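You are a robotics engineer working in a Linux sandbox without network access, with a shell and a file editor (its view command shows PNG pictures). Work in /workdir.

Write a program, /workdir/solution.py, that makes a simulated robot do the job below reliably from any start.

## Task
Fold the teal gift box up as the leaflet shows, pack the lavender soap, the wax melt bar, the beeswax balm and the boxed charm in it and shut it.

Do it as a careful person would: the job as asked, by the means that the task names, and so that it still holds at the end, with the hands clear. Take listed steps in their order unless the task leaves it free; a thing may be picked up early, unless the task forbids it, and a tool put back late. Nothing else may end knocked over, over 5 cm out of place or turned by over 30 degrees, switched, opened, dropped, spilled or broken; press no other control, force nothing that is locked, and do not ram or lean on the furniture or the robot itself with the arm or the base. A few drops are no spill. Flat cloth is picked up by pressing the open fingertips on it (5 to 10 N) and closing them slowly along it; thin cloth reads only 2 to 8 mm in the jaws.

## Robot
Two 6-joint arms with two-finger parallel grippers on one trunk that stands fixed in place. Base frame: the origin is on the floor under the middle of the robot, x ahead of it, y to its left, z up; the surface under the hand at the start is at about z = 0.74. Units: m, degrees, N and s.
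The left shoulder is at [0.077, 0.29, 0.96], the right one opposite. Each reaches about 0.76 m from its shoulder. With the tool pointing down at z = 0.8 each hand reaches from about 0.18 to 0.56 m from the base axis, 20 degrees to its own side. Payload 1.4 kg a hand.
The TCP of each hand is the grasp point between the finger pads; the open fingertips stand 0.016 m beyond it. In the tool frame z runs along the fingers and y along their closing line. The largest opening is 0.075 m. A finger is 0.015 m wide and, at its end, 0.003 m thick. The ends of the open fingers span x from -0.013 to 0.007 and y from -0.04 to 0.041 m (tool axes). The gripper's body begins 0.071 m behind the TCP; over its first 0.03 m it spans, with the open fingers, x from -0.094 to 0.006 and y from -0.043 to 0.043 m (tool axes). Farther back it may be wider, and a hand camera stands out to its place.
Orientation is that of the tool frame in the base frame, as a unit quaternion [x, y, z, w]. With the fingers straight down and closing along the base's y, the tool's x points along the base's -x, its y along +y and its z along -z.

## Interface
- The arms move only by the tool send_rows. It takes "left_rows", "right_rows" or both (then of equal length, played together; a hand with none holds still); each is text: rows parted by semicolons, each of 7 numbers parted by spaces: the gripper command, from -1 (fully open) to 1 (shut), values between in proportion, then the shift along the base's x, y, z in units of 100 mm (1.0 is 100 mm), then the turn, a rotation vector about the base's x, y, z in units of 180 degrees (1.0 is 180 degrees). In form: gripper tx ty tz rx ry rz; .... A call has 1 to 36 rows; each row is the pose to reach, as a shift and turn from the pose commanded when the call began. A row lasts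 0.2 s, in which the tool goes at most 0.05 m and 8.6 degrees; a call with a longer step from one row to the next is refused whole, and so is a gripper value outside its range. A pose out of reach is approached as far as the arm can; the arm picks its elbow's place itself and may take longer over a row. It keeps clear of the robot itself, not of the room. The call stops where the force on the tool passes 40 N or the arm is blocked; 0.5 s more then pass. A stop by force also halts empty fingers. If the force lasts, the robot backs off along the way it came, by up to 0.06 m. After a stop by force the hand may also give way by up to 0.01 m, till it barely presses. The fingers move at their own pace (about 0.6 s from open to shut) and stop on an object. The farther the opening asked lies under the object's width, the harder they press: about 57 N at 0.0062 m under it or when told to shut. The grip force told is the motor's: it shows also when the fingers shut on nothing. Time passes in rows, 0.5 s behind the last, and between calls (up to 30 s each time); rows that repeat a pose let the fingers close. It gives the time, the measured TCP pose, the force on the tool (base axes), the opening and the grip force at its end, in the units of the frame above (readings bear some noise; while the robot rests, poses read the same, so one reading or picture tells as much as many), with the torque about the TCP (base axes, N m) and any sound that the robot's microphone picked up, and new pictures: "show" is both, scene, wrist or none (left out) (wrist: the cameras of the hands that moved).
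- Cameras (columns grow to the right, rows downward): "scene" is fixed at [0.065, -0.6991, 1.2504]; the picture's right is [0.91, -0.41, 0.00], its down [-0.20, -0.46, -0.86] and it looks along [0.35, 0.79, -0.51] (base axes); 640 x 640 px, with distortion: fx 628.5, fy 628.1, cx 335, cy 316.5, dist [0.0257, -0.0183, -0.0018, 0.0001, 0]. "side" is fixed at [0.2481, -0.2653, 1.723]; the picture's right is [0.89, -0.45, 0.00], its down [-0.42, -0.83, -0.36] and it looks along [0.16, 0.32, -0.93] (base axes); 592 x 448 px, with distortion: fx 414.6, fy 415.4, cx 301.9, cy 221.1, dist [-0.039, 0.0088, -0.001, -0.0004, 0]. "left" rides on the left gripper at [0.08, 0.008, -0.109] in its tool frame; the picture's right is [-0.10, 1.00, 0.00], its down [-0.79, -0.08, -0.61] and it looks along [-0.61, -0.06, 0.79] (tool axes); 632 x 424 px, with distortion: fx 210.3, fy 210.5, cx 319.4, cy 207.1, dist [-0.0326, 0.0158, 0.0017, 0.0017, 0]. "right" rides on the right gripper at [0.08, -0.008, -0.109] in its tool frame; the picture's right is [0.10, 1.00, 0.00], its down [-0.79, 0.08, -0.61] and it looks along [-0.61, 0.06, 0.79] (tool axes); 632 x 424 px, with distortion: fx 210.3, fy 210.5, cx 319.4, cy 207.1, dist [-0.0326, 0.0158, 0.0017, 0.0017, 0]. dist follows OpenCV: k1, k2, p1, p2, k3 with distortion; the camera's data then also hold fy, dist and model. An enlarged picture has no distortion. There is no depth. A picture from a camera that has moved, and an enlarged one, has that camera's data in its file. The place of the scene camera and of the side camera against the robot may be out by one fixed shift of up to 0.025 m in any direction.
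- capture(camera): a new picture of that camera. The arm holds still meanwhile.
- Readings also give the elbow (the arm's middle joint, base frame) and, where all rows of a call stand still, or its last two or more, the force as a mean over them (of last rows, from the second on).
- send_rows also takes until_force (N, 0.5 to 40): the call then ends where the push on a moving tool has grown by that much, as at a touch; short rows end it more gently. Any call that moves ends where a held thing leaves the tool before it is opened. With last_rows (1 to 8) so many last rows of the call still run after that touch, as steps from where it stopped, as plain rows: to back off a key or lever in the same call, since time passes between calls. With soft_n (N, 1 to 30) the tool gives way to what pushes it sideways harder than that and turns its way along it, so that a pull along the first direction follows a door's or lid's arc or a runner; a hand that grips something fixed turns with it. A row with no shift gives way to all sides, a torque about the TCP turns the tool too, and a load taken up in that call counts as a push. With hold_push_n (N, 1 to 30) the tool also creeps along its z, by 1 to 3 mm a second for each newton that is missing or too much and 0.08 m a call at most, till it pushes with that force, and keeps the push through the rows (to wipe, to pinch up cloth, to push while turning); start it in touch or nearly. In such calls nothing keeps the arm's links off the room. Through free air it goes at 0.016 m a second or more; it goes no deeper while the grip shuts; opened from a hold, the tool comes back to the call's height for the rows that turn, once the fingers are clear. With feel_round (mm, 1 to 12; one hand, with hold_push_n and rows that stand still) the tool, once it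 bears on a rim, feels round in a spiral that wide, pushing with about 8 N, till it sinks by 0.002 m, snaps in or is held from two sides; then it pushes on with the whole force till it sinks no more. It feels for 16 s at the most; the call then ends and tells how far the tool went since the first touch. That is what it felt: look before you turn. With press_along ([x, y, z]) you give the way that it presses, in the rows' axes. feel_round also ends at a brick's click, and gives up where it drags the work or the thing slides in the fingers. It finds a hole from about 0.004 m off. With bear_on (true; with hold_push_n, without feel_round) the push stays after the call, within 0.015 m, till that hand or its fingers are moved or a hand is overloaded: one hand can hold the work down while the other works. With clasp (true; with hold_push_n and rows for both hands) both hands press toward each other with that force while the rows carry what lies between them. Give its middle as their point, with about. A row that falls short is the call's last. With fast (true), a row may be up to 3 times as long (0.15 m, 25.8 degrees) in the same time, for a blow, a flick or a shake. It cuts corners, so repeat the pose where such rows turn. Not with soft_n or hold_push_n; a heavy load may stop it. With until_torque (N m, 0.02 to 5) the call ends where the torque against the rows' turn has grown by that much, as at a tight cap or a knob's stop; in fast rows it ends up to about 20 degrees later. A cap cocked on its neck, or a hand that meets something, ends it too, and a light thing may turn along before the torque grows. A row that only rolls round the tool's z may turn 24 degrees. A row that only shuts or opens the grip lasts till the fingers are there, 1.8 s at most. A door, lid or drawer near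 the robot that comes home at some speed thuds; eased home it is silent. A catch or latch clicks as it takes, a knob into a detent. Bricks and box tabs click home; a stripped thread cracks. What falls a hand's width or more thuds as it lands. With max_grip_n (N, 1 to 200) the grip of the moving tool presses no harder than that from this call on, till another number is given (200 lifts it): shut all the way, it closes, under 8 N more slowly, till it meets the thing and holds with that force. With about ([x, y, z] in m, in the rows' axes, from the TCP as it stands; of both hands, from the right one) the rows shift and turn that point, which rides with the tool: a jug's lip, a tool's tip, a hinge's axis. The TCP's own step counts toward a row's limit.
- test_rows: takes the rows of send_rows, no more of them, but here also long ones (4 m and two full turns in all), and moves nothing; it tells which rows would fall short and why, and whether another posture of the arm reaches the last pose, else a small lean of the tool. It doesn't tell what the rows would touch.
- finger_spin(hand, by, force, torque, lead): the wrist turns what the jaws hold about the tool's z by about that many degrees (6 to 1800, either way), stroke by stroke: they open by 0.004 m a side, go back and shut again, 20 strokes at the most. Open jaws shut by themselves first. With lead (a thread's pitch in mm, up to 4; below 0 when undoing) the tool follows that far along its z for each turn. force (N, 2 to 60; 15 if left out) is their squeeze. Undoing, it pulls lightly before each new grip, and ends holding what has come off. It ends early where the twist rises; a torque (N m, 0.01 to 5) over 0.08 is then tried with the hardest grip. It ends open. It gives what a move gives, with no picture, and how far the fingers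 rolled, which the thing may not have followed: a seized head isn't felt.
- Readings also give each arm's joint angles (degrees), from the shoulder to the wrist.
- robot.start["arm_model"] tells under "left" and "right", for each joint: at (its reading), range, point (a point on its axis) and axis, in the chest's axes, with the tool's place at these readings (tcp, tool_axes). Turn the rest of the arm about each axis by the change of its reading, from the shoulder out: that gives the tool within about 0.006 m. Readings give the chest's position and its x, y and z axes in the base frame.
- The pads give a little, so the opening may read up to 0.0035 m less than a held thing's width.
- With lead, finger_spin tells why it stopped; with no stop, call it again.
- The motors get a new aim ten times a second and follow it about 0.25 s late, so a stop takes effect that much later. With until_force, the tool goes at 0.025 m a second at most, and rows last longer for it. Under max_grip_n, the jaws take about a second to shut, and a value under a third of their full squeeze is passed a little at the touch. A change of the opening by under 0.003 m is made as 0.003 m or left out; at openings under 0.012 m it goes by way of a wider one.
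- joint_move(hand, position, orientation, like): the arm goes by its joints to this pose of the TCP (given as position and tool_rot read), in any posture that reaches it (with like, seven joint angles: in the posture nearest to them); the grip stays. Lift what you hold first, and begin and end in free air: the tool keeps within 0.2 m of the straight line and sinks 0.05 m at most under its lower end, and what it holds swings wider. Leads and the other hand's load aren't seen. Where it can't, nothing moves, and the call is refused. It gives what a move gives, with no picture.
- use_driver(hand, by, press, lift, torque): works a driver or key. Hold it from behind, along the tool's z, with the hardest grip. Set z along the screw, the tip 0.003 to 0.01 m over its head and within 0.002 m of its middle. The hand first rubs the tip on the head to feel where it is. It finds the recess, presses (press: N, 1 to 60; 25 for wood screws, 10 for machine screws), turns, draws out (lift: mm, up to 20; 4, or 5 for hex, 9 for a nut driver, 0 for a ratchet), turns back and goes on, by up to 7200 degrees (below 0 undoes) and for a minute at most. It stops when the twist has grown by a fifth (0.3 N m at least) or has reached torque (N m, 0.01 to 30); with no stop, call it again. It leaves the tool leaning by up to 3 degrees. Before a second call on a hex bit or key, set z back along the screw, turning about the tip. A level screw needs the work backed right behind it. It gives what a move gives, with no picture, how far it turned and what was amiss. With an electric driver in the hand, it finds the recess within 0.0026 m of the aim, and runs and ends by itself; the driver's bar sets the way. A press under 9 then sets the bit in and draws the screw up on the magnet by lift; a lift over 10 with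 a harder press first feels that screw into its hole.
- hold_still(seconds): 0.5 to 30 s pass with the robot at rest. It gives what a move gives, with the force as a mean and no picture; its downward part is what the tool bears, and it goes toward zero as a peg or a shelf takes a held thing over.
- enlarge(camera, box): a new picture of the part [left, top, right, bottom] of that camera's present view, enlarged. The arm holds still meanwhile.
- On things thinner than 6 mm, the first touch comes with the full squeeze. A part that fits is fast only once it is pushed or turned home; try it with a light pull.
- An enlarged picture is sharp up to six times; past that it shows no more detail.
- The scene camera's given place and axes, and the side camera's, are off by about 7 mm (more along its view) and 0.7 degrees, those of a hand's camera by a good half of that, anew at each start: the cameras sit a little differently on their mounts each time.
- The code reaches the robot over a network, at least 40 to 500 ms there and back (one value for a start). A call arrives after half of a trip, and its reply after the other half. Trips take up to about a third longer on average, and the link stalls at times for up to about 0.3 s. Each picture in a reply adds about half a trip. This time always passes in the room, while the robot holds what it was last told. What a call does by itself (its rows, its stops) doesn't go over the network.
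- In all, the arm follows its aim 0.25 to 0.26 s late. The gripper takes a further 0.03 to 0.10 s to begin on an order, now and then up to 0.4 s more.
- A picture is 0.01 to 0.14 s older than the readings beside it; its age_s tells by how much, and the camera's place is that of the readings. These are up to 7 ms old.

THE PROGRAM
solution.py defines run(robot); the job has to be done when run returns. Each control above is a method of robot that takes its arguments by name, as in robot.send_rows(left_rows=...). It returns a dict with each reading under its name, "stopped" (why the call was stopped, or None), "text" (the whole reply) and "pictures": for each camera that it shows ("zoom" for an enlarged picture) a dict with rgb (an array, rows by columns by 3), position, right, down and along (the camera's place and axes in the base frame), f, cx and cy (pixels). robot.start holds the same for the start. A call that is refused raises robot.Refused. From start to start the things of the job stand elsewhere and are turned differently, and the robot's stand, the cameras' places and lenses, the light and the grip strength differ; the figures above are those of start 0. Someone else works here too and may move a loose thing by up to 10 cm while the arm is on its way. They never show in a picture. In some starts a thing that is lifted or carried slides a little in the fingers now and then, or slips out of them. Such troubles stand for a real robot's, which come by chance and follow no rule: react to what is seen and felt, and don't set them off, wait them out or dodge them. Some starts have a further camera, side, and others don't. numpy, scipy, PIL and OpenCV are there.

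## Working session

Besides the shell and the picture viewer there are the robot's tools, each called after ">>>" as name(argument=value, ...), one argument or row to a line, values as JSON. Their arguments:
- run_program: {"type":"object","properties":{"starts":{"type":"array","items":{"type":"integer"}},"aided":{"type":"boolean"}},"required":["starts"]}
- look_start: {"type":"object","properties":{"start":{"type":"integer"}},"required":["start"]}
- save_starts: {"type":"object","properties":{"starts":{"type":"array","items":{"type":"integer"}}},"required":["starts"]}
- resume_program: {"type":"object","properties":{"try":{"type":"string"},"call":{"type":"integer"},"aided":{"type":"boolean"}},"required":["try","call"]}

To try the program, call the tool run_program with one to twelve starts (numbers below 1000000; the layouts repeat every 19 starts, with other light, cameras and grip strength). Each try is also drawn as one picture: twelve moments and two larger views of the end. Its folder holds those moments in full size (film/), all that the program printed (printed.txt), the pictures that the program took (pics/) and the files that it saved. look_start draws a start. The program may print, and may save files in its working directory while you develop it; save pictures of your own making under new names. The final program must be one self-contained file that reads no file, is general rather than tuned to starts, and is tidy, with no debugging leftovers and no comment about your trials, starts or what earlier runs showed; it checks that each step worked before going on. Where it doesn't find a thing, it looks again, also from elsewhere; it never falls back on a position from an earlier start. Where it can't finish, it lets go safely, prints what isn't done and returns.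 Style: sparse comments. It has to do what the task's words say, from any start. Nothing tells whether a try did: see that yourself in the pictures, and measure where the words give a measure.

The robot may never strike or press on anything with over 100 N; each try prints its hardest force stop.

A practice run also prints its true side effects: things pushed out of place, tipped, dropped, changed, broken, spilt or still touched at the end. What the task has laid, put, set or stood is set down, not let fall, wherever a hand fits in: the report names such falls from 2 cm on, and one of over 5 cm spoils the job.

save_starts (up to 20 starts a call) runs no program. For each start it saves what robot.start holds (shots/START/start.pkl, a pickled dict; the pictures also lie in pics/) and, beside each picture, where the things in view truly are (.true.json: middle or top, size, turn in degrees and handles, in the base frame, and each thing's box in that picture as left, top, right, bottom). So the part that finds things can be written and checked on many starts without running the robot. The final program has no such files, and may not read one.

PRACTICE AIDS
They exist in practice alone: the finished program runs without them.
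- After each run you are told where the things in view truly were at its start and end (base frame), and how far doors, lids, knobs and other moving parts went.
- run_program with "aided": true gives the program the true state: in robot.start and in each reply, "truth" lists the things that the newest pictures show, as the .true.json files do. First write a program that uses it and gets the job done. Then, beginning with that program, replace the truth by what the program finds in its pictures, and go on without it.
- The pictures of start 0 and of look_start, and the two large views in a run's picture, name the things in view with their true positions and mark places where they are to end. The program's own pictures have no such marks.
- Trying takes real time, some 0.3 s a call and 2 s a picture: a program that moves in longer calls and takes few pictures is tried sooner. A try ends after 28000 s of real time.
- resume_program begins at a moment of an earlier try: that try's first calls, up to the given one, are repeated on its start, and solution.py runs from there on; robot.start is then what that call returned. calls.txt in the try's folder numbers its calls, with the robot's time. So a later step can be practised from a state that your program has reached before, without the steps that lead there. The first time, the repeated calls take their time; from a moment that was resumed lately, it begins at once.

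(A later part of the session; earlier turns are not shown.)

```bash
cd /workdir/dev; cat p8_items.py
```

```text
# Colours are logs of red and blue over green, less those of the table.
WHITE = -0.11, 0.27


def hues(view):
    """The picture's colours, with the card made to look like the table."""
    rgb = cv2.GaussianBlur(view.rgb, (0, 0), 0.6)
    ratios = np.log((rgb[..., ::2] + 12) / (rgb[..., 1:2] + 12))
    wood = (ratios[..., 0] > 0.03) & (ratios[..., 1] < -0.12)
    if wood.mean() < 0.02:
        return np.zeros_like(ratios)
    plain = cv2.erode(np.float32(view.teal < 0.07), np.ones((3, 3)))
    return (ratios - np.median(ratios[wood], 0)) * plain[..., None]


class Item:
    """A block or tin with a white label; its frame is at the middle of its underside, x along its length."""

    def __init__(self, size, corner, label, colour, slot):
        self.size, self.corner, self.label = MM * np.array(size), MM * corner, MM * np.array(label)
        self.colour, self.slot = np.array(colour), slot
        self.core = self.size[:2] / 2 - self.corner
        self.round = 2 * corner == size[0]

    def offsets(self, points):
        """For each point, its distance beyond the outline and the way out."""
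        out = points - np.clip(points, -self.core, self.core)
        return np.linalg.norm(out, axis=1, keepdims=True) - self.corner, unit(out)

    def outline(self):
        bearings = np.radians(np.arange(5, 360, 10))
        far = np.c_[np.cos(bearings), np.sin(bearings)] * self.size[:2] * 0.72
        beyond, out = self.offsets(far)
        return far - beyond * out, out

    def seen(self, view, colours, poses, points, out):
        """The colours at points of the top; those beyond a side that faces the camera are taken on the ground."""
        eyes = np.einsum('nji,nj->ni', poses[:, :3, :3], view.pose[:3, 3] - poses[:, :3, 3])
        heights = self.size[2] * (((eyes[:, None, :2] - points) * out).sum(2) <= 0)
        local = np.dstack([np.broadcast_to(points, (len(poses), *points.shape)), heights])
        return view.sample(colours, view.project(local @ poses[:, :3, :3].transpose(0, 2, 1) + poses[:, None, :3, 3]))

    def likeness(self, view, colours, poses, pitch):
        """The correlation of the picture with the item's pattern, at each pose."""
        spans = [np.arange(pitch / 2, half + 0.011, pitch) for half in self.size[:2] / 2]
        points = np.array(list(itertools.product(*(np.r_[-span, span] for span in spans))))
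        beyond, out = self.offsets(points)
        on_label = (np.abs(points) < self.label / 2).all(1, keepdims=True)
        expected = np.where(on_label, WHITE, self.colour) * (beyond < 0)
        seen = self.seen(view, colours, poses, points, out * (beyond > 0))
        expected, seen = expected - expected.mean(0), seen - seen.mean(1, keepdims=True)
        power = (expected ** 2).sum()
        return (seen * expected).sum((1, 2)) / np.sqrt(power * np.maximum((seen ** 2).sum((1, 2)), 0.25 * power))

    def proof(self, view, colours, pose):
        """The likeness, provided that the border differs from the label in the right way."""
        points, out = self.outline()
        score = self.likeness(view, colours, pose[None], 0.002)[0]
        image = np.log(view.rgb[..., 0] + 12) if self.round else colours
        border, label = (self.seen(view, image, pose[None], ring, 0 * out)[0] for ring in (points - 0.0025 * out, points / 2))
        if self.round:
            paler = np.percentile(label, 70) - np.percentile(border, 30)
            return (score - 0.12) * (paler > 0.17 or score > 0.86)
        tint, wanted = border.mean(0) - label.mean(0), self.colour - WHITE
        return score * (abs(heading(tint) - heading(wanted)) < 18 and tint @ wanted > 0.3 * wanted @ wanted)

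    def refined(self, view, colours, pose):
        for step in (3, 3, 2, 2, 1, 1, 0.5):
            moves = np.array([frame(MM * step * np.array([x, y, 0]), rz(2.5 * step * angle)) for x in (-1, 0, 1)
                              for y in (-1, 0, 1) for angle in ([0] if self.round else (-1, 0, 1))])
            pose = pose @ moves[self.likeness(view, colours, pose @ moves, 0.002).argmax()]
        return pose

    def seek(self, view, centre, span):
        """The proof and the pose of the best match within span of the centre, in that frame's plane."""
        colours, steps = hues(view), np.arange(-span, span + MM, 0.007)
        spots = np.array([(x, y, self.size[2]) for x in steps for y in steps])
        tops = carry(centre, spots)
        pale = view.sample(colours, view.project(tops).reshape(len(steps), -1, 2))[..., 1].ravel() > 0.08
        spots = spots[pale & (np.abs(tops[:, 0] - 0.47) < 0.32) & view.shows(tops)] * [1, 1, 0]
        if not len(spots):
            return 0.0, centre
        poses = np.array([centre @ np.array([frame(spot, rz(angle)) for spot in spots])
                          for angle in ([0] if self.round else range(-80, 90, 20))])
        scores = np.array([self.likeness(view, colours, row, 0.005) for row in poses])
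        found = []
        while not found or len(found) < 6 and scores.max() > 0.4:
            turned, k = np.unravel_index(scores.argmax(), scores.shape)
            scores[:, np.linalg.norm(spots - spots[k], axis=1) < 0.025] = -1
            pose = self.refined(view, colours, poses[turned, k])
            found.append((self.proof(view, colours, pose), pose))
        return max(found, key=lambda match: match[0])


ITEMS = {'lavender soap': Item((64, 44, 18), 4, (41, 38), (0.14, 0.57), (27, -36)),
         'wax melt bar': Item((70, 36, 17), 2, (53, 30), (0.38, -0.46), (-30, 34)),
         'boxed charm': Item((54, 36, 16), 2, (46, 30), (0.3, 0.36), (-30, -42)),
         'beeswax balm': Item((47, 47, 18), 23.5, (33, 30), WHITE, (27, 38))}
VANTAGES = [(x, y, pitch) for y in (0.27, 0.08, 0.42) for x, pitch in ((0.31, -8), (0.43, 12), (0.52, 28))]


def in_box(rig, name):
    outline = np.pad(ITEMS[name].outline()[0], ((0, 0), (0, 1)))
    x, y, _ = carry(invert(rig.box.pose) @ rig.things[name], outline).T
    return x.min() > -0.061 and x.max() < 0.074 and np.abs(y).max() < 0.08


def sight(rig, name, view, centre, span):
    proof, pose = ITEMS[name].seek(view, centre, span)
    rig.say('  sight', name, round(proof, 2), pose)
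    if proof > 0.6:
        on_base = PANELS['base'].covers(carry(invert(rig.box.pose), pose[None, :3, 3]))[0]
        rig.things[name] = frame([*pose[:2, 3], TABLE + CARD * on_base], pose[:3, :3])
    return proof > 0.6


def over_box(rig):
    return tool_at(frame(rig.box.at(-10, 0, 150) + 0.03 * X, DOWN @ ry(15)))


def search(rig, names, first=()):
    """Looks over the table from one place after another until it has seen these items."""
    missing = set(names)
    places = [(hand, tool_at(frame([x, y * SIGN[hand], 0.96], DOWN @ ry(-pitch))))
              for x, y, pitch in VANTAGES for hand in SIDES]
    for hand, aim in [*first, *places]:
        if missing and rig.joints(hand, [aim]):
            go_over(rig, hand, aim)
            view = rig.view(hand)
            missing = {name for name in missing if not sight(rig, name, view, frame([0.45, 0, TABLE]), 0.58)}
    if missing:
        raise Trouble(f'the {min(missing)} is not seen')


class Carry:
    """Takes an item by its long sides from the start to the goal."""
    UNTOUCHED = 1,

    def __init__(self, item, start, goal, pitch, cost):
        R, self.item = DOWN @ ry(-pitch), item
        self.hold = frame([-R[0] @ [-0.002, 0, 0.008], 0, 0.0045 - R[2] @ fingertip(R, 0, 0)], R)
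        self.width, self.start, self.goal, self.cost = item.size[1], start, goal, cost + abs(pitch - 12) / 120
        self.lift = 0.06 if max(start[2, 3], goal[2, 3]) > TABLE + MM else 0.04

    def aim(self, place, up=0.0, slack=None):
        return tool_at(frame(up * Z) @ place @ self.hold, 0.0 if slack is None else self.width + slack)

    def slack(self, place):
        return 0.01 if place[2, 3] > TABLE + MM else 0.027

    def keys(self):
        return [self.aim(place, up, self.slack(place)) for place in (self.start, self.goal) for up in (0.065, 0)]

    def holds(self, arm):
        return abs(arm.opening - self.width) < 0.005

    def set_down(self, rig, hand, place):
        rig.move({hand: [self.aim(place, self.lift), self.aim(place, 0.022)]}, step=0.015)
        rig.settle(hand)
        rig.move({hand: [self.aim(place, 0.0005)]}, step=0.008, hold=2)
        rig.grip(hand, self.width + self.slack(place))
        rig.move({hand: [self.aim(place, 0.065, self.slack(place))]}, step=0.02, hold=2)

    def play(self, rig, hand):
        arm, slack = rig.arms[hand], self.slack(self.start)
        rig.move({hand: [self.aim(self.start, up, slack) for up in (0.065, 0.024)]}, step=0.02)
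        rig.settle(hand)
        rig.move({hand: [self.aim(self.start, 0, slack)]}, step=0.012, hold=1)
        rig.grip(hand, 0.0, 12)
        rig.say('  gripped', arm.opening)
        if not self.holds(arm):
            raise Trouble('the fingers have missed an item')
        try:
            rig.move({hand: [self.aim(self.start, self.lift)]}, step=0.02)
            rig.travel(hand, self.aim(self.goal, self.lift), hold=2)
            self.trim(rig, hand)
            self.set_down(rig, hand, self.goal)
        except Trouble:
            if self.holds(arm) and arm.width == 0:
                rig.rise(hand, max(0.005, self.aim(self.goal, self.lift).pose[2, 3] - arm.pose()[2, 3]))
                rig.travel(hand, self.aim(self.start, self.lift))
                self.set_down(rig, hand, self.start)
            raise

    def trim(self, rig, hand):
        """Allows for where the item sits in the fingers and, over the box, for where that is."""
        view, arm = rig.view(hand), rig.arms[hand]
        if self.goal[2, 3] > TABLE + MM:
            before = rig.box.pose
            rig.disturb(0.003)
            rig.glance(hand, view=view)
            self.goal = rig.box.pose @ invert(before) @ self.goal
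            view.pose = arm.pose() @ arm.mount
        proof, place = self.item.seek(view, arm.pose() @ invert(self.hold), 0.014)
        rig.say('  held', round(proof, 2), gap(arm.pose() @ invert(self.hold), place) * [1000, 1000, 1000, 57, 57, 57])
        if proof > 0.5:
            self.hold = invert(place) @ arm.pose()


def clearance(rig, name, point, boxes):
    """How far a point is from these places of the box, and from the other items."""
    card = np.vstack([box.balls()[:, :2] for box in boxes])
    covered = any(np.isfinite(card_depth(box.frames(), point + Z, point[None])) for box in boxes)
    others = [np.linalg.norm(pose[:2, 3] - point[:2]) - 0.025 for thing, pose in rig.things.items() if thing != name]
    return 0.0 if covered else min([np.linalg.norm(card - point[:2], axis=1).min(), *others])


def plan_carry(rig, name, goals, pitches):
    """The goals are pairs of a place and its cost."""
    item, obstacles = ITEMS[name], rig.obstacles(without=name)
    starts = [rig.things[name] @ frame(R=rz(angle)) for angle in range(0, 360, 20 if item.round else 180)]
    return max((rated(rig, hand, Carry(item, start, goal, pitch, cost + abs(gap(start, goal)[5]) / 10), obstacles)
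                for hand in SIDES for start in starts for goal, cost in goals for pitch in pitches),
               key=lambda plan: plan.score)


def plan_draw(rig, name):
    start, plans = rig.things[name], []
    shoulders = [arm.points[0][:2] for arm in rig.arms.values()]
    for bearing, length in itertools.product(range(0, 360, 20), (0.07, 0.14)):
        goal = frame(rz(bearing) @ X * length) @ start
        room = min(clearance(rig, name, point, [rig.box]) for point in np.linspace(start[:3, 3], goal[:3, 3], 5)[1:])
        awkward = min(abs(np.linalg.norm(goal[:2, 3] - shoulder) - 0.38) for shoulder in shoulders)
        if room > 0.04 and goal[0, 3] > min(0.3, start[0, 3]):
            plans += draws(rig, ITEMS[name].size * Z, start, goal, awkward, rig.obstacles(without=name))
    return best(plans, 'reach the ' + name)


def plan_shift(rig, name, boxes, packing):
    """The best way to get an item into the box, or else clear of these places of the box, or else nearer."""
    if packing:
        along = rig.box.way(Y)
        slot = frame(rig.box.at(*ITEMS[name].slot, CARD / MM), rz(wrap(heading(along), 180)))
        plan = plan_carry(rig, name, [(slot, 0)], (12, 20))
        if plan.score > 0.1:
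            return plan
    goals = []
    for sign in SIGN.values():
        spots = [np.array([x, sign * y, TABLE]) for x in (0.33, 0.38, 0.43, 0.48) for y in (0.33, 0.38, 0.43, 0.48, 0.52)]
        costs = [ramp(clearance(rig, name, spot, boxes), [0.05, 0.09, 0.12], [3, 0.15, 0]) + abs(spot[1]) / 2 - 0.2
                 for spot in spots]
        goals += [(frame(spots[k]), costs[k]) for k in np.argsort(costs)[:2]]
    plan = plan_carry(rig, name, goals, (-20, -10, 0, 12, 22, 32, 42))
    return plan if plan.score > -0.3 else plan_draw(rig, name)


def shift_item(rig, name, boxes, packing):
    """Makes one move with the item, unless a last look from just above shows it somewhere else."""
    plan, before = plan_shift(rig, name, boxes, packing), rig.things[name]
    hand, stroke = plan.hand, plan.stroke
    rig.say('shift', name, hand, type(stroke).__name__, round(plan.score, 2), stroke.goal[:3, 3])
    make_way(rig, plan)
    rig.travel(hand, stroke.keys()[0], hold=2)
    if sight(rig, name, rig.view(hand), before, 0.12):
        moved = gap(before, rig.things[name])
        if np.linalg.norm(moved[:2]) > 0.02 or abs(moved[5]) > 0.25:
            return
        stroke.start = rig.things[name] @ invert(before) @ stroke.start
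        stroke.play(rig, hand)
        if sight(rig, name, rig.view(hand), stroke.goal, 0.12):
            return
    search(rig, [name], [(hand, over_box(rig))] * packing)
```

```bash
cd /workdir/dev; cat p9_job.py x_dev.py e16.py
```

```text
# Places of the box: with the lid away from the robot, and with the lid to its right.
LENGTHWISE = frame([0.375, 0, TABLE])
CROSSWISE = frame([0.38, 0.025, TABLE], rz(-90))
LOCKED = {'front wall': 89.5, 'wall top': 80, 'inner wall': 99} \
    | {f'{side} {name}': 90 for side in SIDES for name in ('side', 'front ear')}
SHUT = {'back wall': 88, 'lid': 92, 'lid flap': 87} | {f'{side} back ear': 89 for side in SIDES}
RAISED, ANY = range(0, 120, 3), range(-60, 120, 3)


def survey(rig):
    """Finds the blank, and learns each arm's errors by looking at it from several postures."""
    rig.trim_cameras()
    rig.find_box()
    for hand in SIDES:
        rig.glance(hand)
    rig.move({hand: [rest_aim(hand)] for hand in SIDES})
    for hand, sign in SIGN.items():
        flip, seen = np.array([1, sign, 1]), 0
        middle = np.clip(rig.box.at(40, 0) * flip, [0.36, 0, 0], [0.43, 0.1, 1])
        for shift, yaw, lean in (([-0.03, 0.12, 0.08], 0, [0, 40, 0]), ([0.1, 0.06, 0.1], -20, [-25, 0, 0]),
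                                 ([-0.02, 0.03, 0.1], -70, [0, 0, 0]), ([0, 0.1, 0.1], 50, [0, 0, 0])):
            rig.travel(hand, tool_at(frame((middle + shift) * flip, attitude(yaw * sign, lean * flip))), hold=3)
            seen += rig.glance(hand) is not None
        rig.travel(hand, rest_aim(hand))
        rig.say('surveyed', hand, seen, (rig.arms[hand].mount - rig.arms[hand].told_mount)[:3, 3] * 1000)
        if seen < 2:
            raise Trouble(f'the {hand} hand does not see the box')


def centred(box):
    return frame([0.375 if box.way(X)[0] > -0.2 else 0.41, 0, TABLE], box.pose[:3, :3])


def clear_table(rig):
    """Sets aside the items that lie where the box is to be folded and turned."""
    search(rig, ITEMS)
    places = rig.box.pose, centred(rig.box), LENGTHWISE, CROSSWISE
    boxes = [box for start, goal in zip(places, places[1:]) for box in slide_path(Box(start), goal, 1)]
    for name in ITEMS:
        for _ in range(5):
            if clearance(rig, name, rig.things[name][:3, 3], boxes) > 0.07:
                break
            shift_item(rig, name, boxes, False)


def ready_blank(rig):
    """Slides the flat blank to the middle and turns it roughly lengthwise, either way round."""
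    for _ in range(10):
        skew, goal = heading(rig.box.way(X)), centred(rig.box)
        if np.linalg.norm(gap(rig.box.pose, goal)[:3]) > 0.045:
            plan = best(draws(rig, np.array([0.055, 0, CARD]), rig.box.pose, goal, 0, rig.obstacles()), 'slide the blank')
        elif 32 < abs(skew) < 145:
            plan = plan_turn(rig, np.clip(-skew, -35, 35))
        else:
            return
        rig.say('slide', plan.hand, round(plan.score, 2), plan.stroke.touch, gap(rig.box.pose, plan.stroke.goal))
        slide_blank(rig, plan)
        rig.say('  missed by', gap(rig.box.pose, plan.stroke.goal) * [1000, 1000, 0, 0, 0, 57])
    raise Trouble('the blank does not slide into place')


def bring(rig, goal):
    for _ in range(6):
        miss = gap(rig.box.pose, goal)
        if np.linalg.norm(miss[:3]) < 0.015 and abs(miss[5]) < 0.08:
            return
        plan = plan_haul(rig, rig.box, goal)
        rig.say('haul', plan.hand, plan.stroke.name, round(plan.score, 2))
        drag(rig, plan.hand, plan.stroke)
    raise Trouble('the box does not slide into place')


def aimed(rig, work, unsure=None):
    recheck(rig, work.hand, unsure)
    return type(work.stroke)(rig.box, *work.stroke.recipe)


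def begin(rig, work, pin):
    """Pins the card, and fits the stroke to where the working hand then sees it."""
    press(rig, pin)
    rig.travel(work.hand, work.stroke.keys()[0], hold=2)
    return aimed(rig, work)


def confirm(rig, hand, name, least, angles=RAISED):
    recheck(rig, hand, {name: angles})
    if rig.box.angles[name] < least:
        raise Trouble(f'the {name} has not stayed folded')


def pry_up(rig, name):
    work = plan_fold(rig, Pry, name, 28)
    rig.say('pry', name, work.hand, round(work.score, 2), work.stroke.recipe[2:])
    make_way(rig, work)
    rig.travel(work.hand, work.stroke.keys()[0], hold=2)
    lift_edge(rig, work.hand, aimed(rig, work))
    rig.box = rig.box.bent({name: 12})
    confirm(rig, work.hand, name, 6, range(0, 30, 2))


def fold_flat(rig, name, top, spots, seconds, follow=None):
    """Overfolds a panel that lies on the table, so that it stays up."""
    if rig.box.angles[name] < 14:
        pry_up(rig, name)
    work, pin = plan_pinned(rig, Flip, name, top, spots)
    rig.plans(name, work, pin)
    turn_over(rig, work.hand, begin(rig, work, pin), seconds)
    rig.box = rig.box.bent({name: SET * top} | (follow or {}))
    let_up(rig, pin)
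    confirm(rig, work.hand, name, top / 2)


def fold_side(rig, side):
    if rig.box.angles[f'{side} side'] < 78:
        fold_flat(rig, f'{side} side', 156, [(0, -SIGN[side] * y) for y in (25, 45)], 8,
                  {f'{side} {end} ear': SPLAYED for end in ('front', 'back')})


def ease(rig, side):
    try:
        return min(plan_fold(rig, kind, f'{side} side', top).score for kind, top in ((Pry, 28), (Flip, 156)))
    except Trouble:
        return -9


def fold_sides(rig):
    """The side that is easier to reach goes up first, and is the handle to turn the box by."""
    if all(rig.box.angles[f'{side} side'] < 70 for side in SIDES):
        ready_blank(rig)
        fold_side(rig, max(SIDES, key=lambda side: ease(rig, side) + rig.box.angles[f'{side} side'] / 10))
    bring(rig, LENGTHWISE)
    for side in SIDES:
        fold_side(rig, side)


def fold_ear(rig, side, end, top):
    name = f'{side} {end} ear'
    if rig.box.angles[name] < 52:
        bring(rig, LENGTHWISE)
        work = plan_tuck(rig, side, name, top)
        spots = [rig.box.at(25 if end == 'front' else -25, -SIGN[side] * 35, 3), rig.box.at(150, -SIGN[side] * 40, 3)]
        pin = plan_pin(rig, work, spots, 14)
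        rig.plans(name, work, pin)
        swing_in(rig, side, begin(rig, work, pin), 3)
        rig.box = rig.box.bent({name: 0.7 * top})
        let_up(rig, pin)
        confirm(rig, side, name, 52, ANY)


def fold_ears(rig):
    for side in SIDES:
        fold_ear(rig, side, 'back', 118)
        fold_ear(rig, side, 'front', 105)


def fold_wings(rig):
    for side in SIDES:
        if rig.box.angles[f'{side} lid wing'] < 84:
            bring(rig, LENGTHWISE)
            fold_flat(rig, f'{side} lid wing', 168, [(195, -SIGN[side] * y) for y in (5, 20, 35)], 4)


def crease_front(rig):
    """One hand lifts the box by a side wall, so that the other can get under the front and bend it up."""
    work = plan_fold(rig, Roll, 'front wall', 90)
    hand, holder = work.hand, other(work.hand)
    haul = plan_haul(rig, rig.box, rig.box.pose, [holder]).stroke
    rig.travel(hand, rest_aim(hand))
    take_wall(rig, holder, haul)
    rig.travel(hand, work.stroke.keys()[0], hold=2)
    roll = aimed(rig, work)
    roll.crease += 0.055 * rig.box.way(PANELS[haul.name].out)
    rig.move({hand: [roll.place(-0.115, 0.02, 40), roll.place(-0.115, 0.008, 40)]}, step=0.02)
    rig.move({holder: [haul.aim(rig.box, up=0.03)]}, step=0.015)
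    rig.move({hand: [roll.place(-0.087, 0.008, 40)]}, step=0.01)
    rig.move({holder: [haul.aim(rig.box), haul.aim(rig.box, weight=6)]}, step=0.015)
    rig.move({hand: [roll.lead(angle) for angle in range(10, 61, 10)]}, step=0.01, hold=10)
    rig.move({hand: [roll.lead(30), roll.place(-0.115, 0.03, 40), roll.keys()[0]]})
    rig.box = rig.box.bent({'front wall': 22})
    leave_wall(rig, holder, haul)
    confirm(rig, hand, 'front wall', 12, range(0, 60, 2))


def fold_front(rig):
    if rig.box.angles['front wall'] < 82:
        bring(rig, CROSSWISE)
        if rig.box.angles['front wall'] < 12:
            crease_front(rig)
        work, pin = plan_pinned(rig, Roll, 'front wall', 90, [(30, y) for y in (0, 40, -40)])
        rig.plans('front', work, pin)
        roll = begin(rig, work, pin)
        roll_over(rig, work.hand, roll)
        rig.box = rig.box.bent(LOCKED)
        rig.move({pin.hand: [pin.stroke.aim(0, 13)]})
        click_home(rig, work.hand, roll)
        let_up(rig, pin)
        confirm(rig, work.hand, 'front wall', 82, range(30, 93, 3))
    rig.box = rig.box.bent(LOCKED)


def fold_flap(rig):
    if rig.box.angles['lid flap'] < 50:
        bring(rig, CROSSWISE)
        fold_flat(rig, 'lid flap', 105, [(195, 0), (180, 30), (180, -30)], 3)


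def raise_back(rig):
    """Lifts the lid by a wing until the back crease takes a set, then leads the back wall upright."""
    if rig.box.angles['back wall'] > 32:
        return
    bring(rig, CROSSWISE)
    boxes = [rig.box.bent({'back wall': angle, 'lid': 0.12 * angle}) for angle in np.linspace(0, 48, 7)]
    work = plan_fold(rig, Swing, 'back wall', 102)
    hand = work.hand
    lift = best([rated(rig, hand, Haul(boxes, f'{side} lid wing', 0.025, finger, lean * rig.box.way(X)), np.empty((0, 4)))
                 for side in SIDES for finger in (-1, 1) for lean in (0, 10, 20)], 'lift the lid')
    both = lift._replace(balls=np.r_[lift.balls, work.balls], ordered=np.r_[lift.ordered, work.ordered])
    pin = plan_pin(rig, both, [rig.box.at(x, 0, 3) for x in (0, -20)], 14)
    rig.plans('back', work, pin)
    press(rig, pin)
    if rig.box.angles['back wall'] < 8:
        take_wall(rig, hand, lift.stroke, 10)
        rig.move({hand: [lift.stroke.aim(box) for box in boxes[1:]]}, step=0.02, hold=12)
        rig.move({hand: [lift.stroke.aim(box) for box in boxes[5:1:-1]]}, step=0.02)
        rig.box = rig.box.bent(boxes[2].angles)
        leave_wall(rig, hand, lift.stroke)
        confirm(rig, hand, 'back wall', 8, range(0, 40, 2))
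    swing = Swing(rig.box, *work.stroke.recipe)
    start = rig.box.angles['back wall'] + rig.box.angles['lid']
    rig.travel(hand, swing.before(start))
    rig.move({hand: [swing.lead(start, back=0.01)] + [swing.lead(a, 1) for a in np.linspace(start, swing.top, 9)]},
             step=0.02, hold=10)
    rig.move({hand: [swing.lead(angle) for angle in (85, 70, 55, 40)] + [swing.before(40)]}, step=0.02)
    rig.box = rig.box.bent({'back wall': 43, 'lid': 1})
    rig.travel(hand, rest_aim(hand))
    let_up(rig, pin)
    confirm(rig, pin.hand, 'back wall', 32, range(0, 90, 2))


def pack(rig):
    for name in ITEMS:
        for _ in range(5):
            if in_box(rig, name):
                break
            shift_item(rig, name, [rig.box], True)
    search(rig, ITEMS, [('left', over_box(rig))])
    if not all(in_box(rig, name) for name in ITEMS):
        raise Trouble('not everything lies in the box')


def is_shut(box):
    return box.angles['back wall'] + box.angles['lid'] > 172


def shut_lid(rig):
    if is_shut(rig.box):
        return
    bring(rig, CROSSWISE)
    work = plan_fold(rig, Nudge, 'front wall', 108)
    front, back = work.hand, other(work.hand)
    rig.travel(back, rest_aim(back))
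    rig.travel(front, work.stroke.guard(0, 0.08), hold=2)
    nudge = aimed(rig, work)
    rig.move({front: [nudge.guard(0.003, 0.056)]}, step=0.015)
    rig.settle(front)
    rig.move({front: [nudge.guard(0.004, 0.048), nudge.guard(0.005, 0.048, 9)]}, step=0.005, hold=2)
    swing = plan_fold(rig, Swing, 'back wall', 180, [back]).stroke
    rig.say('shut', front, work.score, nudge.recipe, swing.recipe)
    start = rig.box.angles['back wall'] + rig.box.angles['lid']
    rig.travel(back, swing.before(start))
    rig.move({back: [swing.lead(start, back=0.01)] + [swing.lead(a, 1) for a in np.linspace(start, 115, 8)]}, step=0.02)
    rig.box = rig.box.bent({'back wall': 50, 'lid': 30})
    rig.move({back: [swing.lead(angle, 1.5) for angle in (125, 135, 142, 146)]}, step=0.012)
    rig.move({front: [nudge.guard(0.005, 0.05), nudge.guard(0, 0.058), nudge.guard(-0.035, 0.06), nudge.keys()[0]]},
             step=0.015)
    rig.move({back: [swing.lead(angle, 2) for angle in (151, 156, swing.AJAR)]}, step=0.008, hold=2)
    rig.note('ajar')
    tuck_flap(rig, front, nudge, back, swing)
    rig.box = rig.box.bent(SHUT)
    rig.move({front: [nudge.guard(-0.02, 0.1), nudge.flush(0.05)]}, step=0.02)
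    rig.settle(front)
    rig.note('over')
    rig.move({front: [nudge.flush(0), nudge.flush(0, 9)], back: [swing.lead(178, brace=1.5)] * 2}, step=0.006, hold=8)
    rig.note('flush')
    rig.move({front: [nudge.flush(0), nudge.flush(0.06)], back: [swing.lead(178), swing.lead(178, back=0.06)]}, step=0.015)
    rig.move({hand: [rest_aim(hand)] for hand in SIDES}, hold=20)
    study(rig, LID)
    if not is_shut(rig.box):
        raise Trouble('the lid has sprung open')


def let_go(rig):
    """Opens the fingers, draws each hand back the way it points and takes it to its place of rest."""
    for hand, arm in sorted(rig.arms.items(), key=lambda entry: -entry[1].push[2]):
        with suppress(Trouble):
            if arm.adrift:
                rig.resync(hand)
            if arm.opening > arm.width + MM:
                rig.grip(hand, min(arm.opening + 0.015, OPEN))
            if rig.tip(hand)[2] < TABLE + 0.12:
                rig.rise(hand, 0.07, along_fingers=True)
    for hand in SIDES * 2:
        with suppress(Trouble):
            rig.travel(hand, rest_aim(hand))


def study(rig, folds):
    """Looks at the box from several places, to find it again and the angles of these folds."""
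    rig.disturb(0.02)
    fits = []
    for hand, sign in SIGN.items():
        for x, y, z, yaw in ((0.36, 0.3, 0.93, -75), (0.37, 0.17, 0.89, -60), (0.41, 0.08, 0.9, 0)):
            aim = tool_at(frame([x, y * sign, z], attitude(yaw * sign)))
            if rig.room(hand, rig.joints(hand, [aim])[0], OPEN, rig.obstacles()) > 0.03:
                with suppress(Trouble):
                    go_over(rig, hand, aim)
                    fits.append(rig.look(hand, folds))
        rig.travel(hand, rest_aim(hand))
    if not fits:
        rig.find_box()
        raise Trouble('the box was lost from sight')
    for name, angles in [*folds.items()] * 2:
        rig.box = max((rig.box.bent({name: angle}) for angle in angles),
                      key=lambda box: sum(merit(fit.view, Box(fit.box.pose, box.angles)) for fit in fits))
    rig.say('studied', {short(k): (round(rig.box.angles[k]), rig.truth.get(k, {}).get('now')) for k in folds})


def both(name, angles):
    return {f'{side} {name}': angles for side in SIDES}


LID = {'back wall': range(0, 96, 3), 'lid': range(0, 102, 3)}
# What each step is called, and the folds that it may have changed if it breaks off.
STEPS = (('find the blank', survey, {}),
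         ('make room', clear_table, {}),
         ('fold the sides', fold_sides, both('side', RAISED) | both('front ear', (0, -20, SPLAYED))
          | both('back ear', (0, -20, SPLAYED))),
         ('fold the ears', fold_ears, both('front ear', ANY) | both('back ear', ANY)),
         ('fold the wings', fold_wings, both('lid wing', RAISED)),
         ('lock the front', fold_front, dict.fromkeys(('front wall', 'wall top', 'inner wall'), range(0, 105, 3))),
         ('fold the flap', fold_flap, {'lid flap': RAISED}),
         ('raise the back', raise_back, LID),
         ('pack the items', pack, {}),
         ('shut the lid', shut_lid, LID | {'lid flap': RAISED}))


def persist(rig, action, folds):
    """Tries a step until it has worked; after each mishap the hands let go and look afresh."""
    for attempt in range(8):
        try:
            if attempt and rig.box:
                study(rig, folds)
            action(rig)
            return True
        except Trouble as trouble:
            print(f'Mishap: {trouble}')
            rig.note('mishap')
            let_go(rig)
    return False


def run(robot):
    rig = Watcher(robot)
    for number, (_, action, folds) in enumerate(STEPS):
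        if not persist(rig, action, folds):
            print('Not done:', ', '.join(step[0] for step in STEPS[number:]))
            return

import pickle, time
np.set_printoptions(suppress=True, linewidth=200, precision=2)
class Dev(Watcher):
    told={}; loud=False; clicks=0
    def __init__(s,robot):
        s.cams=list(robot.start['pictures']); s.calls=0; s.log=[]; s.truth={}; s.time=0; s.views={h:[] for h in SIDES}; super().__init__(robot); s.take(robot.start)
    def take(s,r):
        if r.get('pictures'):
            for t in r.get('truth',[]): s.truth[t['name'].replace('teal gift box ','')]=t|{'call':s.calls}
    def call(s,name,**kw):
        r=super().call(name,**kw); s.calls+=1; s.time=r.get('time',s.time); s.take(r)
        s.log.append(dict(call=s.calls,name=name,r=r|{'pictures':{k:p|{'rgb':cv2.imencode('.jpg',p['rgb'],[cv2.IMWRITE_JPEG_QUALITY,90 if k in SIDES else 70])[1]} for k,p in r.get('pictures',{}).items()}},q={h:a.q.copy() for h,a in s.arms.items()},order={h:a.order.copy() for h,a in s.arms.items()},pose={h:a.pose() for h,a in s.arms.items()},mount={h:a.mount for h,a in s.arms.items()}))
        extra=[(k+': '+str(v))[:200] for k,v in r.items() if not (k in('stopped','text','time','pictures','truth') or k.startswith(('left_','right_','chest')) or 'joints allow' in k or k=='taken' or 'of its own' in k or k==r['stopped'] or k=='stops so far')]
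        if r['stopped'] or extra: print('!',s.calls,(r['stopped'] or '')[:90],extra if not r['stopped'] else '')
        return r
    def checkpoint(s,name):
        pickle.dump(s.__dict__|dict(robot=None,log=[],looks=[],box=(s.box.pose,s.box.angles),arms={h:a.__dict__ for h,a in s.arms.items()}),open(name+'.pkl','wb'))
        print('checkpoint',name,'call',s.calls,'t',s.time)
    @classmethod
    def resume(c,robot,path):
        s=c.__new__(c); s.__dict__.update(pickle.load(open('/workdir/runs/'+path,'rb'))); s.robot=robot; s.box=Box(*s.box)
        for h,d in list(s.arms.items()): s.arms[h]=Arm.__new__(Arm); s.arms[h].__dict__.update(d)
        return s
    @classmethod
    def at(c,robot,run,call):
        k=next(k for k in pickle.load(open(f'/workdir/runs/{run}/looks.pkl','rb')) if k['call']==call)
        s=c.__new__(c); s.__dict__.update(robot=robot,calls=call,log=[],truth=k['truth'],time=0,clutter={},box=Box(*k['box']),covariance=k['cov'],arms={})
        s.__dict__.update(k.get('more',{}))
        for h,d in k['arms'].items(): s.arms[h]=Arm.__new__(Arm); s.arms[h].__dict__.update(d)
        return s
    def save(s): pickle.dump(s.log,open('log.pkl','wb')); pickle.dump(getattr(s,'looks',[]),open('looks.pkl','wb'))
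    def true_box(s):
        b=s.truth['teal gift box']; return Box(frame([*b['centre'][:2],TABLE],rz(b['yaw']+90)),{k:t['now'] for k,t in s.truth.items() if 'now' in t})
    def note(s,*what,cam='side'):
        s.call('capture',camera=cam if cam in s.cams else 'scene'); b=s.truth['teal gift box']
        print(s.calls,*what,b['centre'],b['yaw'],b['tilt'],' '.join(short(k)+'=%d'%s.truth[k]['now'] for k in NAMES[1:] if k in s.truth and s.truth[k]['call']==s.calls and abs(s.truth[k]['now']-s.told.get(k,0))>1.5 and not s.told.update({k:s.truth[k]['now']})))
    def say(s,*w):
        if w[0]=='  sight':
            t=s.truth.get(w[1])
            if w[2]>0.3: print(s.calls,*w[:3],t and t['call']==s.calls and np.r_[(w[3][:2,3]-t['centre'][:2])*1000,wrap(heading(w[3][:3,0])-t['yaw'],180)].round())
            return
        if 'sweep' not in w[0] or s.loud: print(s.calls,*w)
    def plans(s,name,work,pin): print(name,work.hand,round(work.score,2),work.stroke.recipe[2:],'pin',round(pin.score,2),round(pin.stroke.weight),(carry(invert(s.box.pose),pin.stroke.spot)*1000).round()[:2],pin.stroke.R[:,2])
    def look(s,hand,unsure=None,view=None):
        view=view or s.view(hand); s.looks=getattr(s,'looks',[])
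        s.looks.append(dict(call=s.calls,hand=hand,unsure=unsure,box=(s.box.pose,s.box.angles),cov=s.covariance.copy(),arms={h:copy.deepcopy(a.__dict__) for h,a in s.arms.items()},truth=copy.deepcopy(s.truth),more=dict(things=dict(s.things),cams=s.cams)))
        fit=super().look(hand,unsure,view); t=s.truth.get('teal gift box'); e=''
        if t and t['call']==s.calls: e=np.r_[(s.box.pose[:2,3]-t['centre'][:2])*1000,wrap(heading(s.box.pose[:3,0])-90-t['yaw'])].round().astype(int)
        tr=lambda k:'/%.0f'%s.truth[k]['now'] if k in s.truth and s.truth[k]['call']==s.calls else ''
        bad=[k for k in NAMES[1:] if k in (unsure or {}) or tr(k) and abs(s.truth[k]['now']-s.box.angles[k])>4]
        print(s.calls,' look',hand[0],'%d/%d'%support(fit.view,s.box),e,' '.join('%s=%.0f%s~%.0f'%(short(k),s.box.angles[k],tr(k),fit.spread(k)) for k in bad))
        return fit
short=lambda k:''.join(w[0] for w in k.split())+k[-1]
def run_steps(g,first=0,last=99):
    import sys,traceback
    sys.stdout=open('out.txt','w',buffering=1) if type(g.robot).__name__!='Fake' else sys.stdout
    try:
        for _,step,folds in STEPS[first:last]:
            if not persist(g,step,folds): print('GAVE UP',step.__name__); break
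            g.checkpoint(step.__name__)
        if step is shut_lid: g.call('hold_still',seconds=20)
        g.told.clear(); g.note('end',cam='scene')
    except Exception: traceback.print_exc(file=sys.stdout); raise
    finally: g.save(); sys.stdout=sys.__stdout__
def run(robot): run_steps(Dev(robot))
```

```bash
cd /workdir/runs/066_start2; ls; cut -c1-170 out.txt | sed -n '/checkpoint fold_ears/,/checkpoint raise_back/p'
```

```text
calls.txt
clear_table.pkl
film
film.png
fold_ears.pkl
fold_flap.pkl
fold_front.pkl
fold_sides.pkl
fold_wings.pkl
log.pkl
looks.pkl
out.txt
pack.pkl
pics
printed.txt
raise_back.pkl
shut_lid.pkl
solution.py
survey.pkl
checkpoint fold_ears call 276 t 619.9
276 pry left lid wing left 0.64 (-0.02, 1, 29)
278  look l 126/132 [ 3 -8  1] 
286   rolled 0.0442 [-1.4  6.7 19.7]
287   rolled 0.0 [-1.3  3.6 15.4]
289  look l 114/119 [-1 -8  1] llwg=5/4~2
Mishap: the left lid wing has not stayed folded
290 mishap [0.378, 0.008, 0.742] -92.0 0 lfer=81 lber=90 llwg=4 rse=89 rfer=78
298  look l 144/151 [  3 -11   1] llwg=6/4~8 rber=77/91~4 rlwg=-2/0~3
300  look l 252/278 [  4 -11   1] llwg=4/4~3 rlwg=-1~2
302  look l 199/209 [  2 -10   1] llwg=2/4~3 rber=79/91~4 rlwg=0~2
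305  look r 103/104 [  2 -11   1] lse=98/91~2 llwg=3~8 rber=79/91~4 rlwg=0/0~8
307  look r 232/239 [  2 -10   1] lse=96/91~2 llwg=3~8 rber=80/91~4 rlwg=-0/0~3
309  look r 200/209 [  2 -10   1] llwg=4~3 rber=85/91~3 rlwg=-0/0~3
310 studied {'llwg': (3, 4.2), 'rlwg': (0, 0.1)}
310 pry left lid wing left 0.65 (-0.02, 1, 29)
312  look l 126/131 [  1 -10   1] rber=85/91~4
320   rolled 0.0459 [-1.1  7.7 18.5]
321   rolled 0.0386 [-2.3  6.6 19.2]
325  look l 98/100 [-1 -8  1] llwg=13/14~2 rber=85/91~4
left lid wing left 0.98 (0, 1, 15) pin 0.68 17 [195. -20.] [ 0.36  0.31 -0.88]
328  look r 123/128 [  0 -12   1] 
332  look l 110/115 [  0 -10   1] 
346  look l 186/190 [ 2 -7  1] llwg=101/102~1
346 pry right lid wing right 0.09 (0.02, -1, 35)
349  look r 137/141 [  1 -11   1] 
357   rolled 0.0488 [-5.6 -8.9 22.1]
358   rolled 0.0439 [-5.7 -9.5 22.2]
362  look r 114/116 [  1 -11   1] rlwg=16/16~2
right lid wing right 0.95 (0, -1, 22) pin 0.73 17 [195.  20.] [ 0.33 -0.33 -0.89]
364  look l 79/79 [  0 -11   1] 
368  look r 99/101 [  2 -11   1] 
382  look r 171/173 [  2 -13   1] rlwg=100/102~1
checkpoint fold_wings call 382 t 856.3
382 haul left left side 0.93
385  look l 179/192 [  1 -10   1] 
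387   grip 0.0023
391  look l 167/184 [ 1 -9  1] 
394  look r 118/124 [ 2 -7  1] 
396   grip 0.002
398  look l 193/200 [  2 -11   1] 
407  look l 358/370 [ 2 -9  1] fwl=24/22~1
front left 1.0 (0, 1, 8) pin 0.64 22 [30. -0.] [ 0.12  0.49 -0.87]
409  look r 211/220 [ 1 -9  1] 
413  look l 147/151 [ 2 -8  1] 
416 plunge 5 [-40.12  -1.49  23.19]
419 squeezed 0.0172
420   leaned 0.0112 [array([-4.4, 10.2, 11.3]), array([-0.3, -5.7, 18.3])]
! 421  ['heard: click, click']
424  look l 58/63 [ 2 -8  1] fwl=84/90~7
checkpoint fold_front call 424 t 955.2
424 pry lid flap right 1.0 (0, -1, 8)
426  look r 244/248 [ 2 -9  0] 
434   rolled 0.0475 [ -2.9 -12.6  31.4]
435   rolled 0.0446 [ -2.5 -11.7  32.2]
439  look r 197/201 [ 3 -8  1] lfp=14/11~3
lid flap right 1.0 (0, -1, 8) pin 0.82 18 [195.   0.] [ 0.13 -0.32 -0.94]
442  look l 236/257 [-3 -8  1] 
446  look r 187/188 [  1 -10   1] 
457  look r 250/283 [  1 -11   1] lfp=111/64~4
checkpoint fold_flap call 457 t 1024.2
back right 1.0 (0, -1, 8) pin 0.91 14 [0. 0.] [-0.07 -0.23 -0.97]
459  look l 265/303 [ 1 -5  1] lfp=92/64~3
463  look r 46/63 [  0 -18   1] 
465   grip 0.0023
Mishap: the box is not seen where it should be
471 mishap [0.379, 0.038, 0.741] 179.0 0 fwl=89 wtp=79 iwl=99 lse=90 lfer=89 llwg=101 rfer=89 rber=90
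479  look l 178/181 [ 1 -6  0] bwl=5/13~5 ld=-0/-1~7 lfp=111/52~4
481  look l 228/256 [ 3 -8  1] bwl=9~4 ld=4/-1~5 lfp=111/52~4 lfer=85/90~1
483  look l 144/182 [ 2 -7  0] bwl=10~2 ld=3~3 lfp=112/52~3 lfer=85/90~4
486  look r 169/170 [ 1 -8  0] bwl=6/13~3 ld=10/-1~4 lfp=112/52~4 lfer=85/90~4
488  look r 189/259 [ 2 -8  1] bwl=10/13~2 ld=4/-1~3 lfp=111/52~4
490  look r 227/321 [ 1 -8  1] bwl=10/13~2 ld=3/-1~3 lfp=114/52~2
491 studied {'bwl': (12, 12.9), 'ld': (3, -0.8)}
back right 1.0 (0, -1, 8) pin 0.91 14 [0. 0.] [-0.07 -0.23 -0.97]
493  look l 278/316 [ 1 -8  1] lfer=80/90~1 rfer=80/90~1
501  look l 240/293 [ 3 -5  1] bwl=33~2 lfp=106/6~2 lfer=81/90~1 rfer=82/90~1
checkpoint raise_back call 501 t 1129.0
```

```bash
cd /workdir/dev; ls; cat v0.py; cat v6.py; cat lg.py; cat ed.py; cat fake.py
```

```text
a1.py
a2.py
a3.py
a4.py
a5.py
a6.py
bak1
base0.py
bx.sh
c1.py
c2.py
c3.py
c4.py
c5.py
c6.py
cal.pkl
e1.py
e10.py
e11.py
e12.py
e13.py
e14.py
e15.py
e16.py
e2.py
e3.py
e4.py
e5.py
e6.py
e7.py
e8.py
e9.py
ed.py
fake.py
geo0.py
geo1.py
h1.py
h2.py
i1.py
i2.py
i3.py
i4.py
i5.py
i6.py
i7.py
i8.py
kin0.py
lg.py
m.py
model0.py
mont.py
o.sh
old_twist.py
p1_geom.py
p2_arm.py
p3_body.py
p4_box.py
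p5_rig.py
p6_see.py
p7_fold.py
p8_items.py
p9_job.py
r1.py
r2.py
t1.py
t2.py
t3.py
t4.py
t5.py
t6.py
t7.py
v0.py
v1.py
v2.py
v3.py
v4.py
v5.py
v6.py
x_cal.py
x_dev.py
x_fold.py
x_rig.py
zooms.pkl
exec(open('/workdir/solution.py').read())
import glob
def draw(view,box,z=1.5):
    im=cv2.resize(view.rgb.astype('u1'),None,fx=z,fy=z); m=expected_marks(view,box)
    if len(m.owner):
        o,f=responses(view,m,2)
        for p,s,r in zip(m.pixel,m.stripe,f.max(1)): cv2.circle(im,tuple(int(v) for v in (p+.5)*z),1,((255,255,0) if s else (255,255,255)) if r>0.3 else (255,0,0),-1)
    return im
def sheet(ims,cols,out='/tmp/m.png'):
    h=max(i.shape[0] for i in ims); w=max(i.shape[1] for i in ims); S=np.zeros((h*((len(ims)+cols-1)//cols),w*cols,3),'u1')
    for k,i in enumerate(ims): S[k//cols*h:k//cols*h+i.shape[0],k%cols*w:k%cols*w+i.shape[1]]=i
    cv2.imwrite(out,S[...,::-1])
def wrist_views(run,ck):
    g=Dev.resume(None,ck); L=pickle.load(open(f'/workdir/runs/{run}/log.pkl','rb')); op={h:0 for h in SIDES}
    for k,l in enumerate(L):
        for h in SIDES: op[h]=l['r'].get(h+'_opening',op[h])
        for h,pic in l['r'].get('pictures',{}).items():
            if h in SIDES and l['name']=='capture':
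                for m in L[k:k+2]: g.take(m['r'])
                bl=np.vstack([body(g.arms[s],l['q'][s],op[s]) for s in SIDES]); pose=l['pose'][h]@l['mount'][h]
                bl=bl[np.linalg.norm(bl[:,:3]-pose[:3,3],axis=1)>bl[:,3]+0.03]
                yield l['call'],h,View(pic,pose,bl),g.true_box(),l
            else: g.take(l['r'])
def load(run):
    L=pickle.load(open(f'/workdir/runs/{run}/log.pkl','rb'))
    for l in L:
        for p in l['r'].get('pictures',{}).values():
            if p['rgb'].ndim<3: p['rgb']=cv2.imdecode(p['rgb'],1)
    return L
def replay(run):
    L={l['call']:l for l in load(run)}
    for k in pickle.load(open(f'/workdir/runs/{run}/looks.pkl','rb')):
        g=Watcher.__new__(Watcher); g.arms={}; g.clutter={}
        for h,d in k['arms'].items(): g.arms[h]=Arm.__new__(Arm); g.arms[h].__dict__.update(d)
        g.box=Box(*k['box']); g.covariance=k['cov']; r=L[k['call']]['r']; g.call=lambda *a,r=r,**kw:r
        yield k,g,r
def exact_box(T,call):
    P=[];Q=[]; b=T['teal gift box']; ang={n:t['now'] for n,t in T.items() if 'now' in t}
    return Box(frame([*b['centre'][:2],TABLE],rz(b['yaw']+90)),ang)
exec(open('/workdir/dev/v0.py').read())
import sys
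ims=[]
for a in sys.argv[1:]:
  run,c=a.split(':')
  for k,g,r in replay(run):
    if k['call']==int(c):
        v=g.view(k['hand']); f=g.fitted(k['hand'],v,g.box,k['unsure'] or {},False); print(support(v,g.box),support(f.view,f.box),(f.state[:3]*1000),np.degrees(f.state[ANGLES]).round(),np.degrees(f.state[POSTURE]))
        ims.append(draw(f.view,f.box,1))
sheet(ims,2)
import pickle,sys,numpy as np
np.set_printoptions(suppress=True,precision=1,linewidth=220)
L=pickle.load(open(f'/workdir/runs/{sys.argv[1]}/log.pkl','rb')); a,b=int(sys.argv[2]),int(sys.argv[3])
for l in L:
    r=l['r']
    if a<=l['call']<=b and 'left_position' in r and l['name'] not in('capture','enlarge'):
        for h in sys.argv[4:]: print(l['call'],r['time'],h[0],l['pose'][h][:3,3]*1000,np.degrees(l['q'][h]).round(0),np.degrees(l['order'][h]-l['q'][h]),r[h+'_wrist_force'],r[h+'_opening'])
def sub(f,a,b,n=1):
    f='/workdir/dev/'+f; s=open(f).read(); assert s.count(a)>=1,(f,a); open(f,'w').write(s.replace(a,b) if n==0 else s.replace(a,b,n))
def cut(f,a,b,new):
    "replace from the start of a up to (not including) b; b None = end"
    f='/workdir/dev/'+f; s=open(f).read(); i=s.index(a); j=len(s) if b is None else s.index(b,i+1); open(f,'w').write(s[:i]+new+s[j:])
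# kinematic stand-in for the robot: checks that a program runs through
import pickle,sys,json,glob,os
import numpy as np
os.chdir('/tmp')
exec(compile(open('/workdir/solution.py').read(),'/workdir/solution.py','exec'))
class Fake:
    t=0
    def reply(s):
        r=dict(stopped=None,time=round(s.t,1),text='')
        for h,a in RIG.arms.items():
            q=np.zeros(7); q[Arm.JOINTS]=np.degrees(a.goal); r.update({h+'_joint angles':q,h+'_position':a.fk(a.goal)[:3,3],h+'_opening':a.width or 0.05,h+'_wrist_force':[0,0,0]})
        return r
    def send_rows(s,**kw):
        for k,v in kw.items():
            if k.endswith('_rows'):
                a=np.array([r.split() for r in v.split(';')],float); d=np.diff(np.vstack([np.zeros(7),a]),axis=0); assert len(a)<=36 and np.linalg.norm(d[:,1:4],axis=1).max()<0.5
        s.t+=0.2*len(a)+0.7; return s.reply()
    def hold_still(s,seconds): s.t+=seconds; return s.reply()
Dev.find_box=lambda g:setattr(g,'box',g.true_box())
Dev.trim_cameras=lambda g:0
study=lambda g,f:0
Fake.Refused=KeyError
def look(g,h,unsure=None,view=None):
    return 1
Dev.look=look; Dev.view=lambda g,h:type('V',(),{})(); Dev.note=lambda *a,**k:0; Dev.save=Dev.checkpoint=lambda *a:0
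Item.seek=lambda s,v,c,span:(0,c); Carry.holds=lambda s,a:True
def sight(rig,name,view,centre,span):
    t=rig.truth[name]
    if span<0.3: rig.things[name]=centre
    elif name not in rig.things: rig.things[name]=frame([*t['centre'][:2],TABLE],rz(t['yaw']))
    return True
click_home=lambda g,h,r:g.move({h:[r.clamp(0.03,0.07)]})
_say=Dev.say
Dev.say=lambda g,*w: w[0].startswith(('  ','surv','plunge','squeez')) or _say(g,*w)
for k in sys.argv[2:]:
    st=pickle.load(open(f'/workdir/shots/{k}/start.pkl','rb')); T={}
    for f in glob.glob(f'/workdir/shots/{k}/pics/*.true.json'):
        for t in json.load(open(f))['things']: T[t['name']]=t
    st['truth']=list(T.values()); R=Fake(); R.start=st; RIG=Dev(R); t0=time.time(); print('=====',k)
    run_steps(RIG,0,int(sys.argv[1])); print('time',R.t,RIG.calls,round(time.time()-t0))
```

```bash
cd /workdir/dev; python3 v6.py 066_start2:457 066_start2:459 066_start2:493 066_start2:501; sed -n '492,502p' ../runs/066_start2/calls.txt | cut -c1-100
```

```text
(np.float32(237.37326), 239) (np.float32(249.79718), 287) [-0.75 -0.8   2.64] [ 0.  0.  0.  0.  0.  0. -7.  0.  0.  0.  0.  0.  0.  0. -0.] [-0.   -0.03 -0.03 -0.1  -0.25 -0.01]
(np.float32(125.99266), 301) (np.float32(259.07053), 303) [0.66 6.11 3.53] [  0.   0.  -0.   0.   2.   1. -19.   2.   0.   4.   4.   1.   0.   3.   0.] [0.01 0.08 0.07 0.21 0.65 0.02]
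(np.float32(211.23135), 273) (np.float32(275.24155), 317) [-0.68  0.05  4.45] [ 0. -1. -0.  0.  1.  5. -8. -0.  0.  3.  9. -0. -0.  3.  1.] [-0.   -0.   -0.   -0.04  0.04 -0.02]
(np.float32(10.96434), 250) (np.float32(227.06128), 294) [ -2.05 -14.11 -14.11] [ 0.  0. -0.  0. -1.  0. -1. -1.  1. -1. -6. -2.  1. -0. -0.] [-0.03  0.04  0.04 -0.03  0.27 -0.04]
492 1106.8 s send_rows
493 1107.2 s capture
494 1108.8 s send_rows
495 1110.8 s send_rows
496 1113.1 s send_rows
497 1120.1 s send_rows
498 1124.5 s send_rows
499 1126.7 s send_rows
500 1129.0 s send_rows
501 1129.4 s capture
502 1133.4 s send_rows
```

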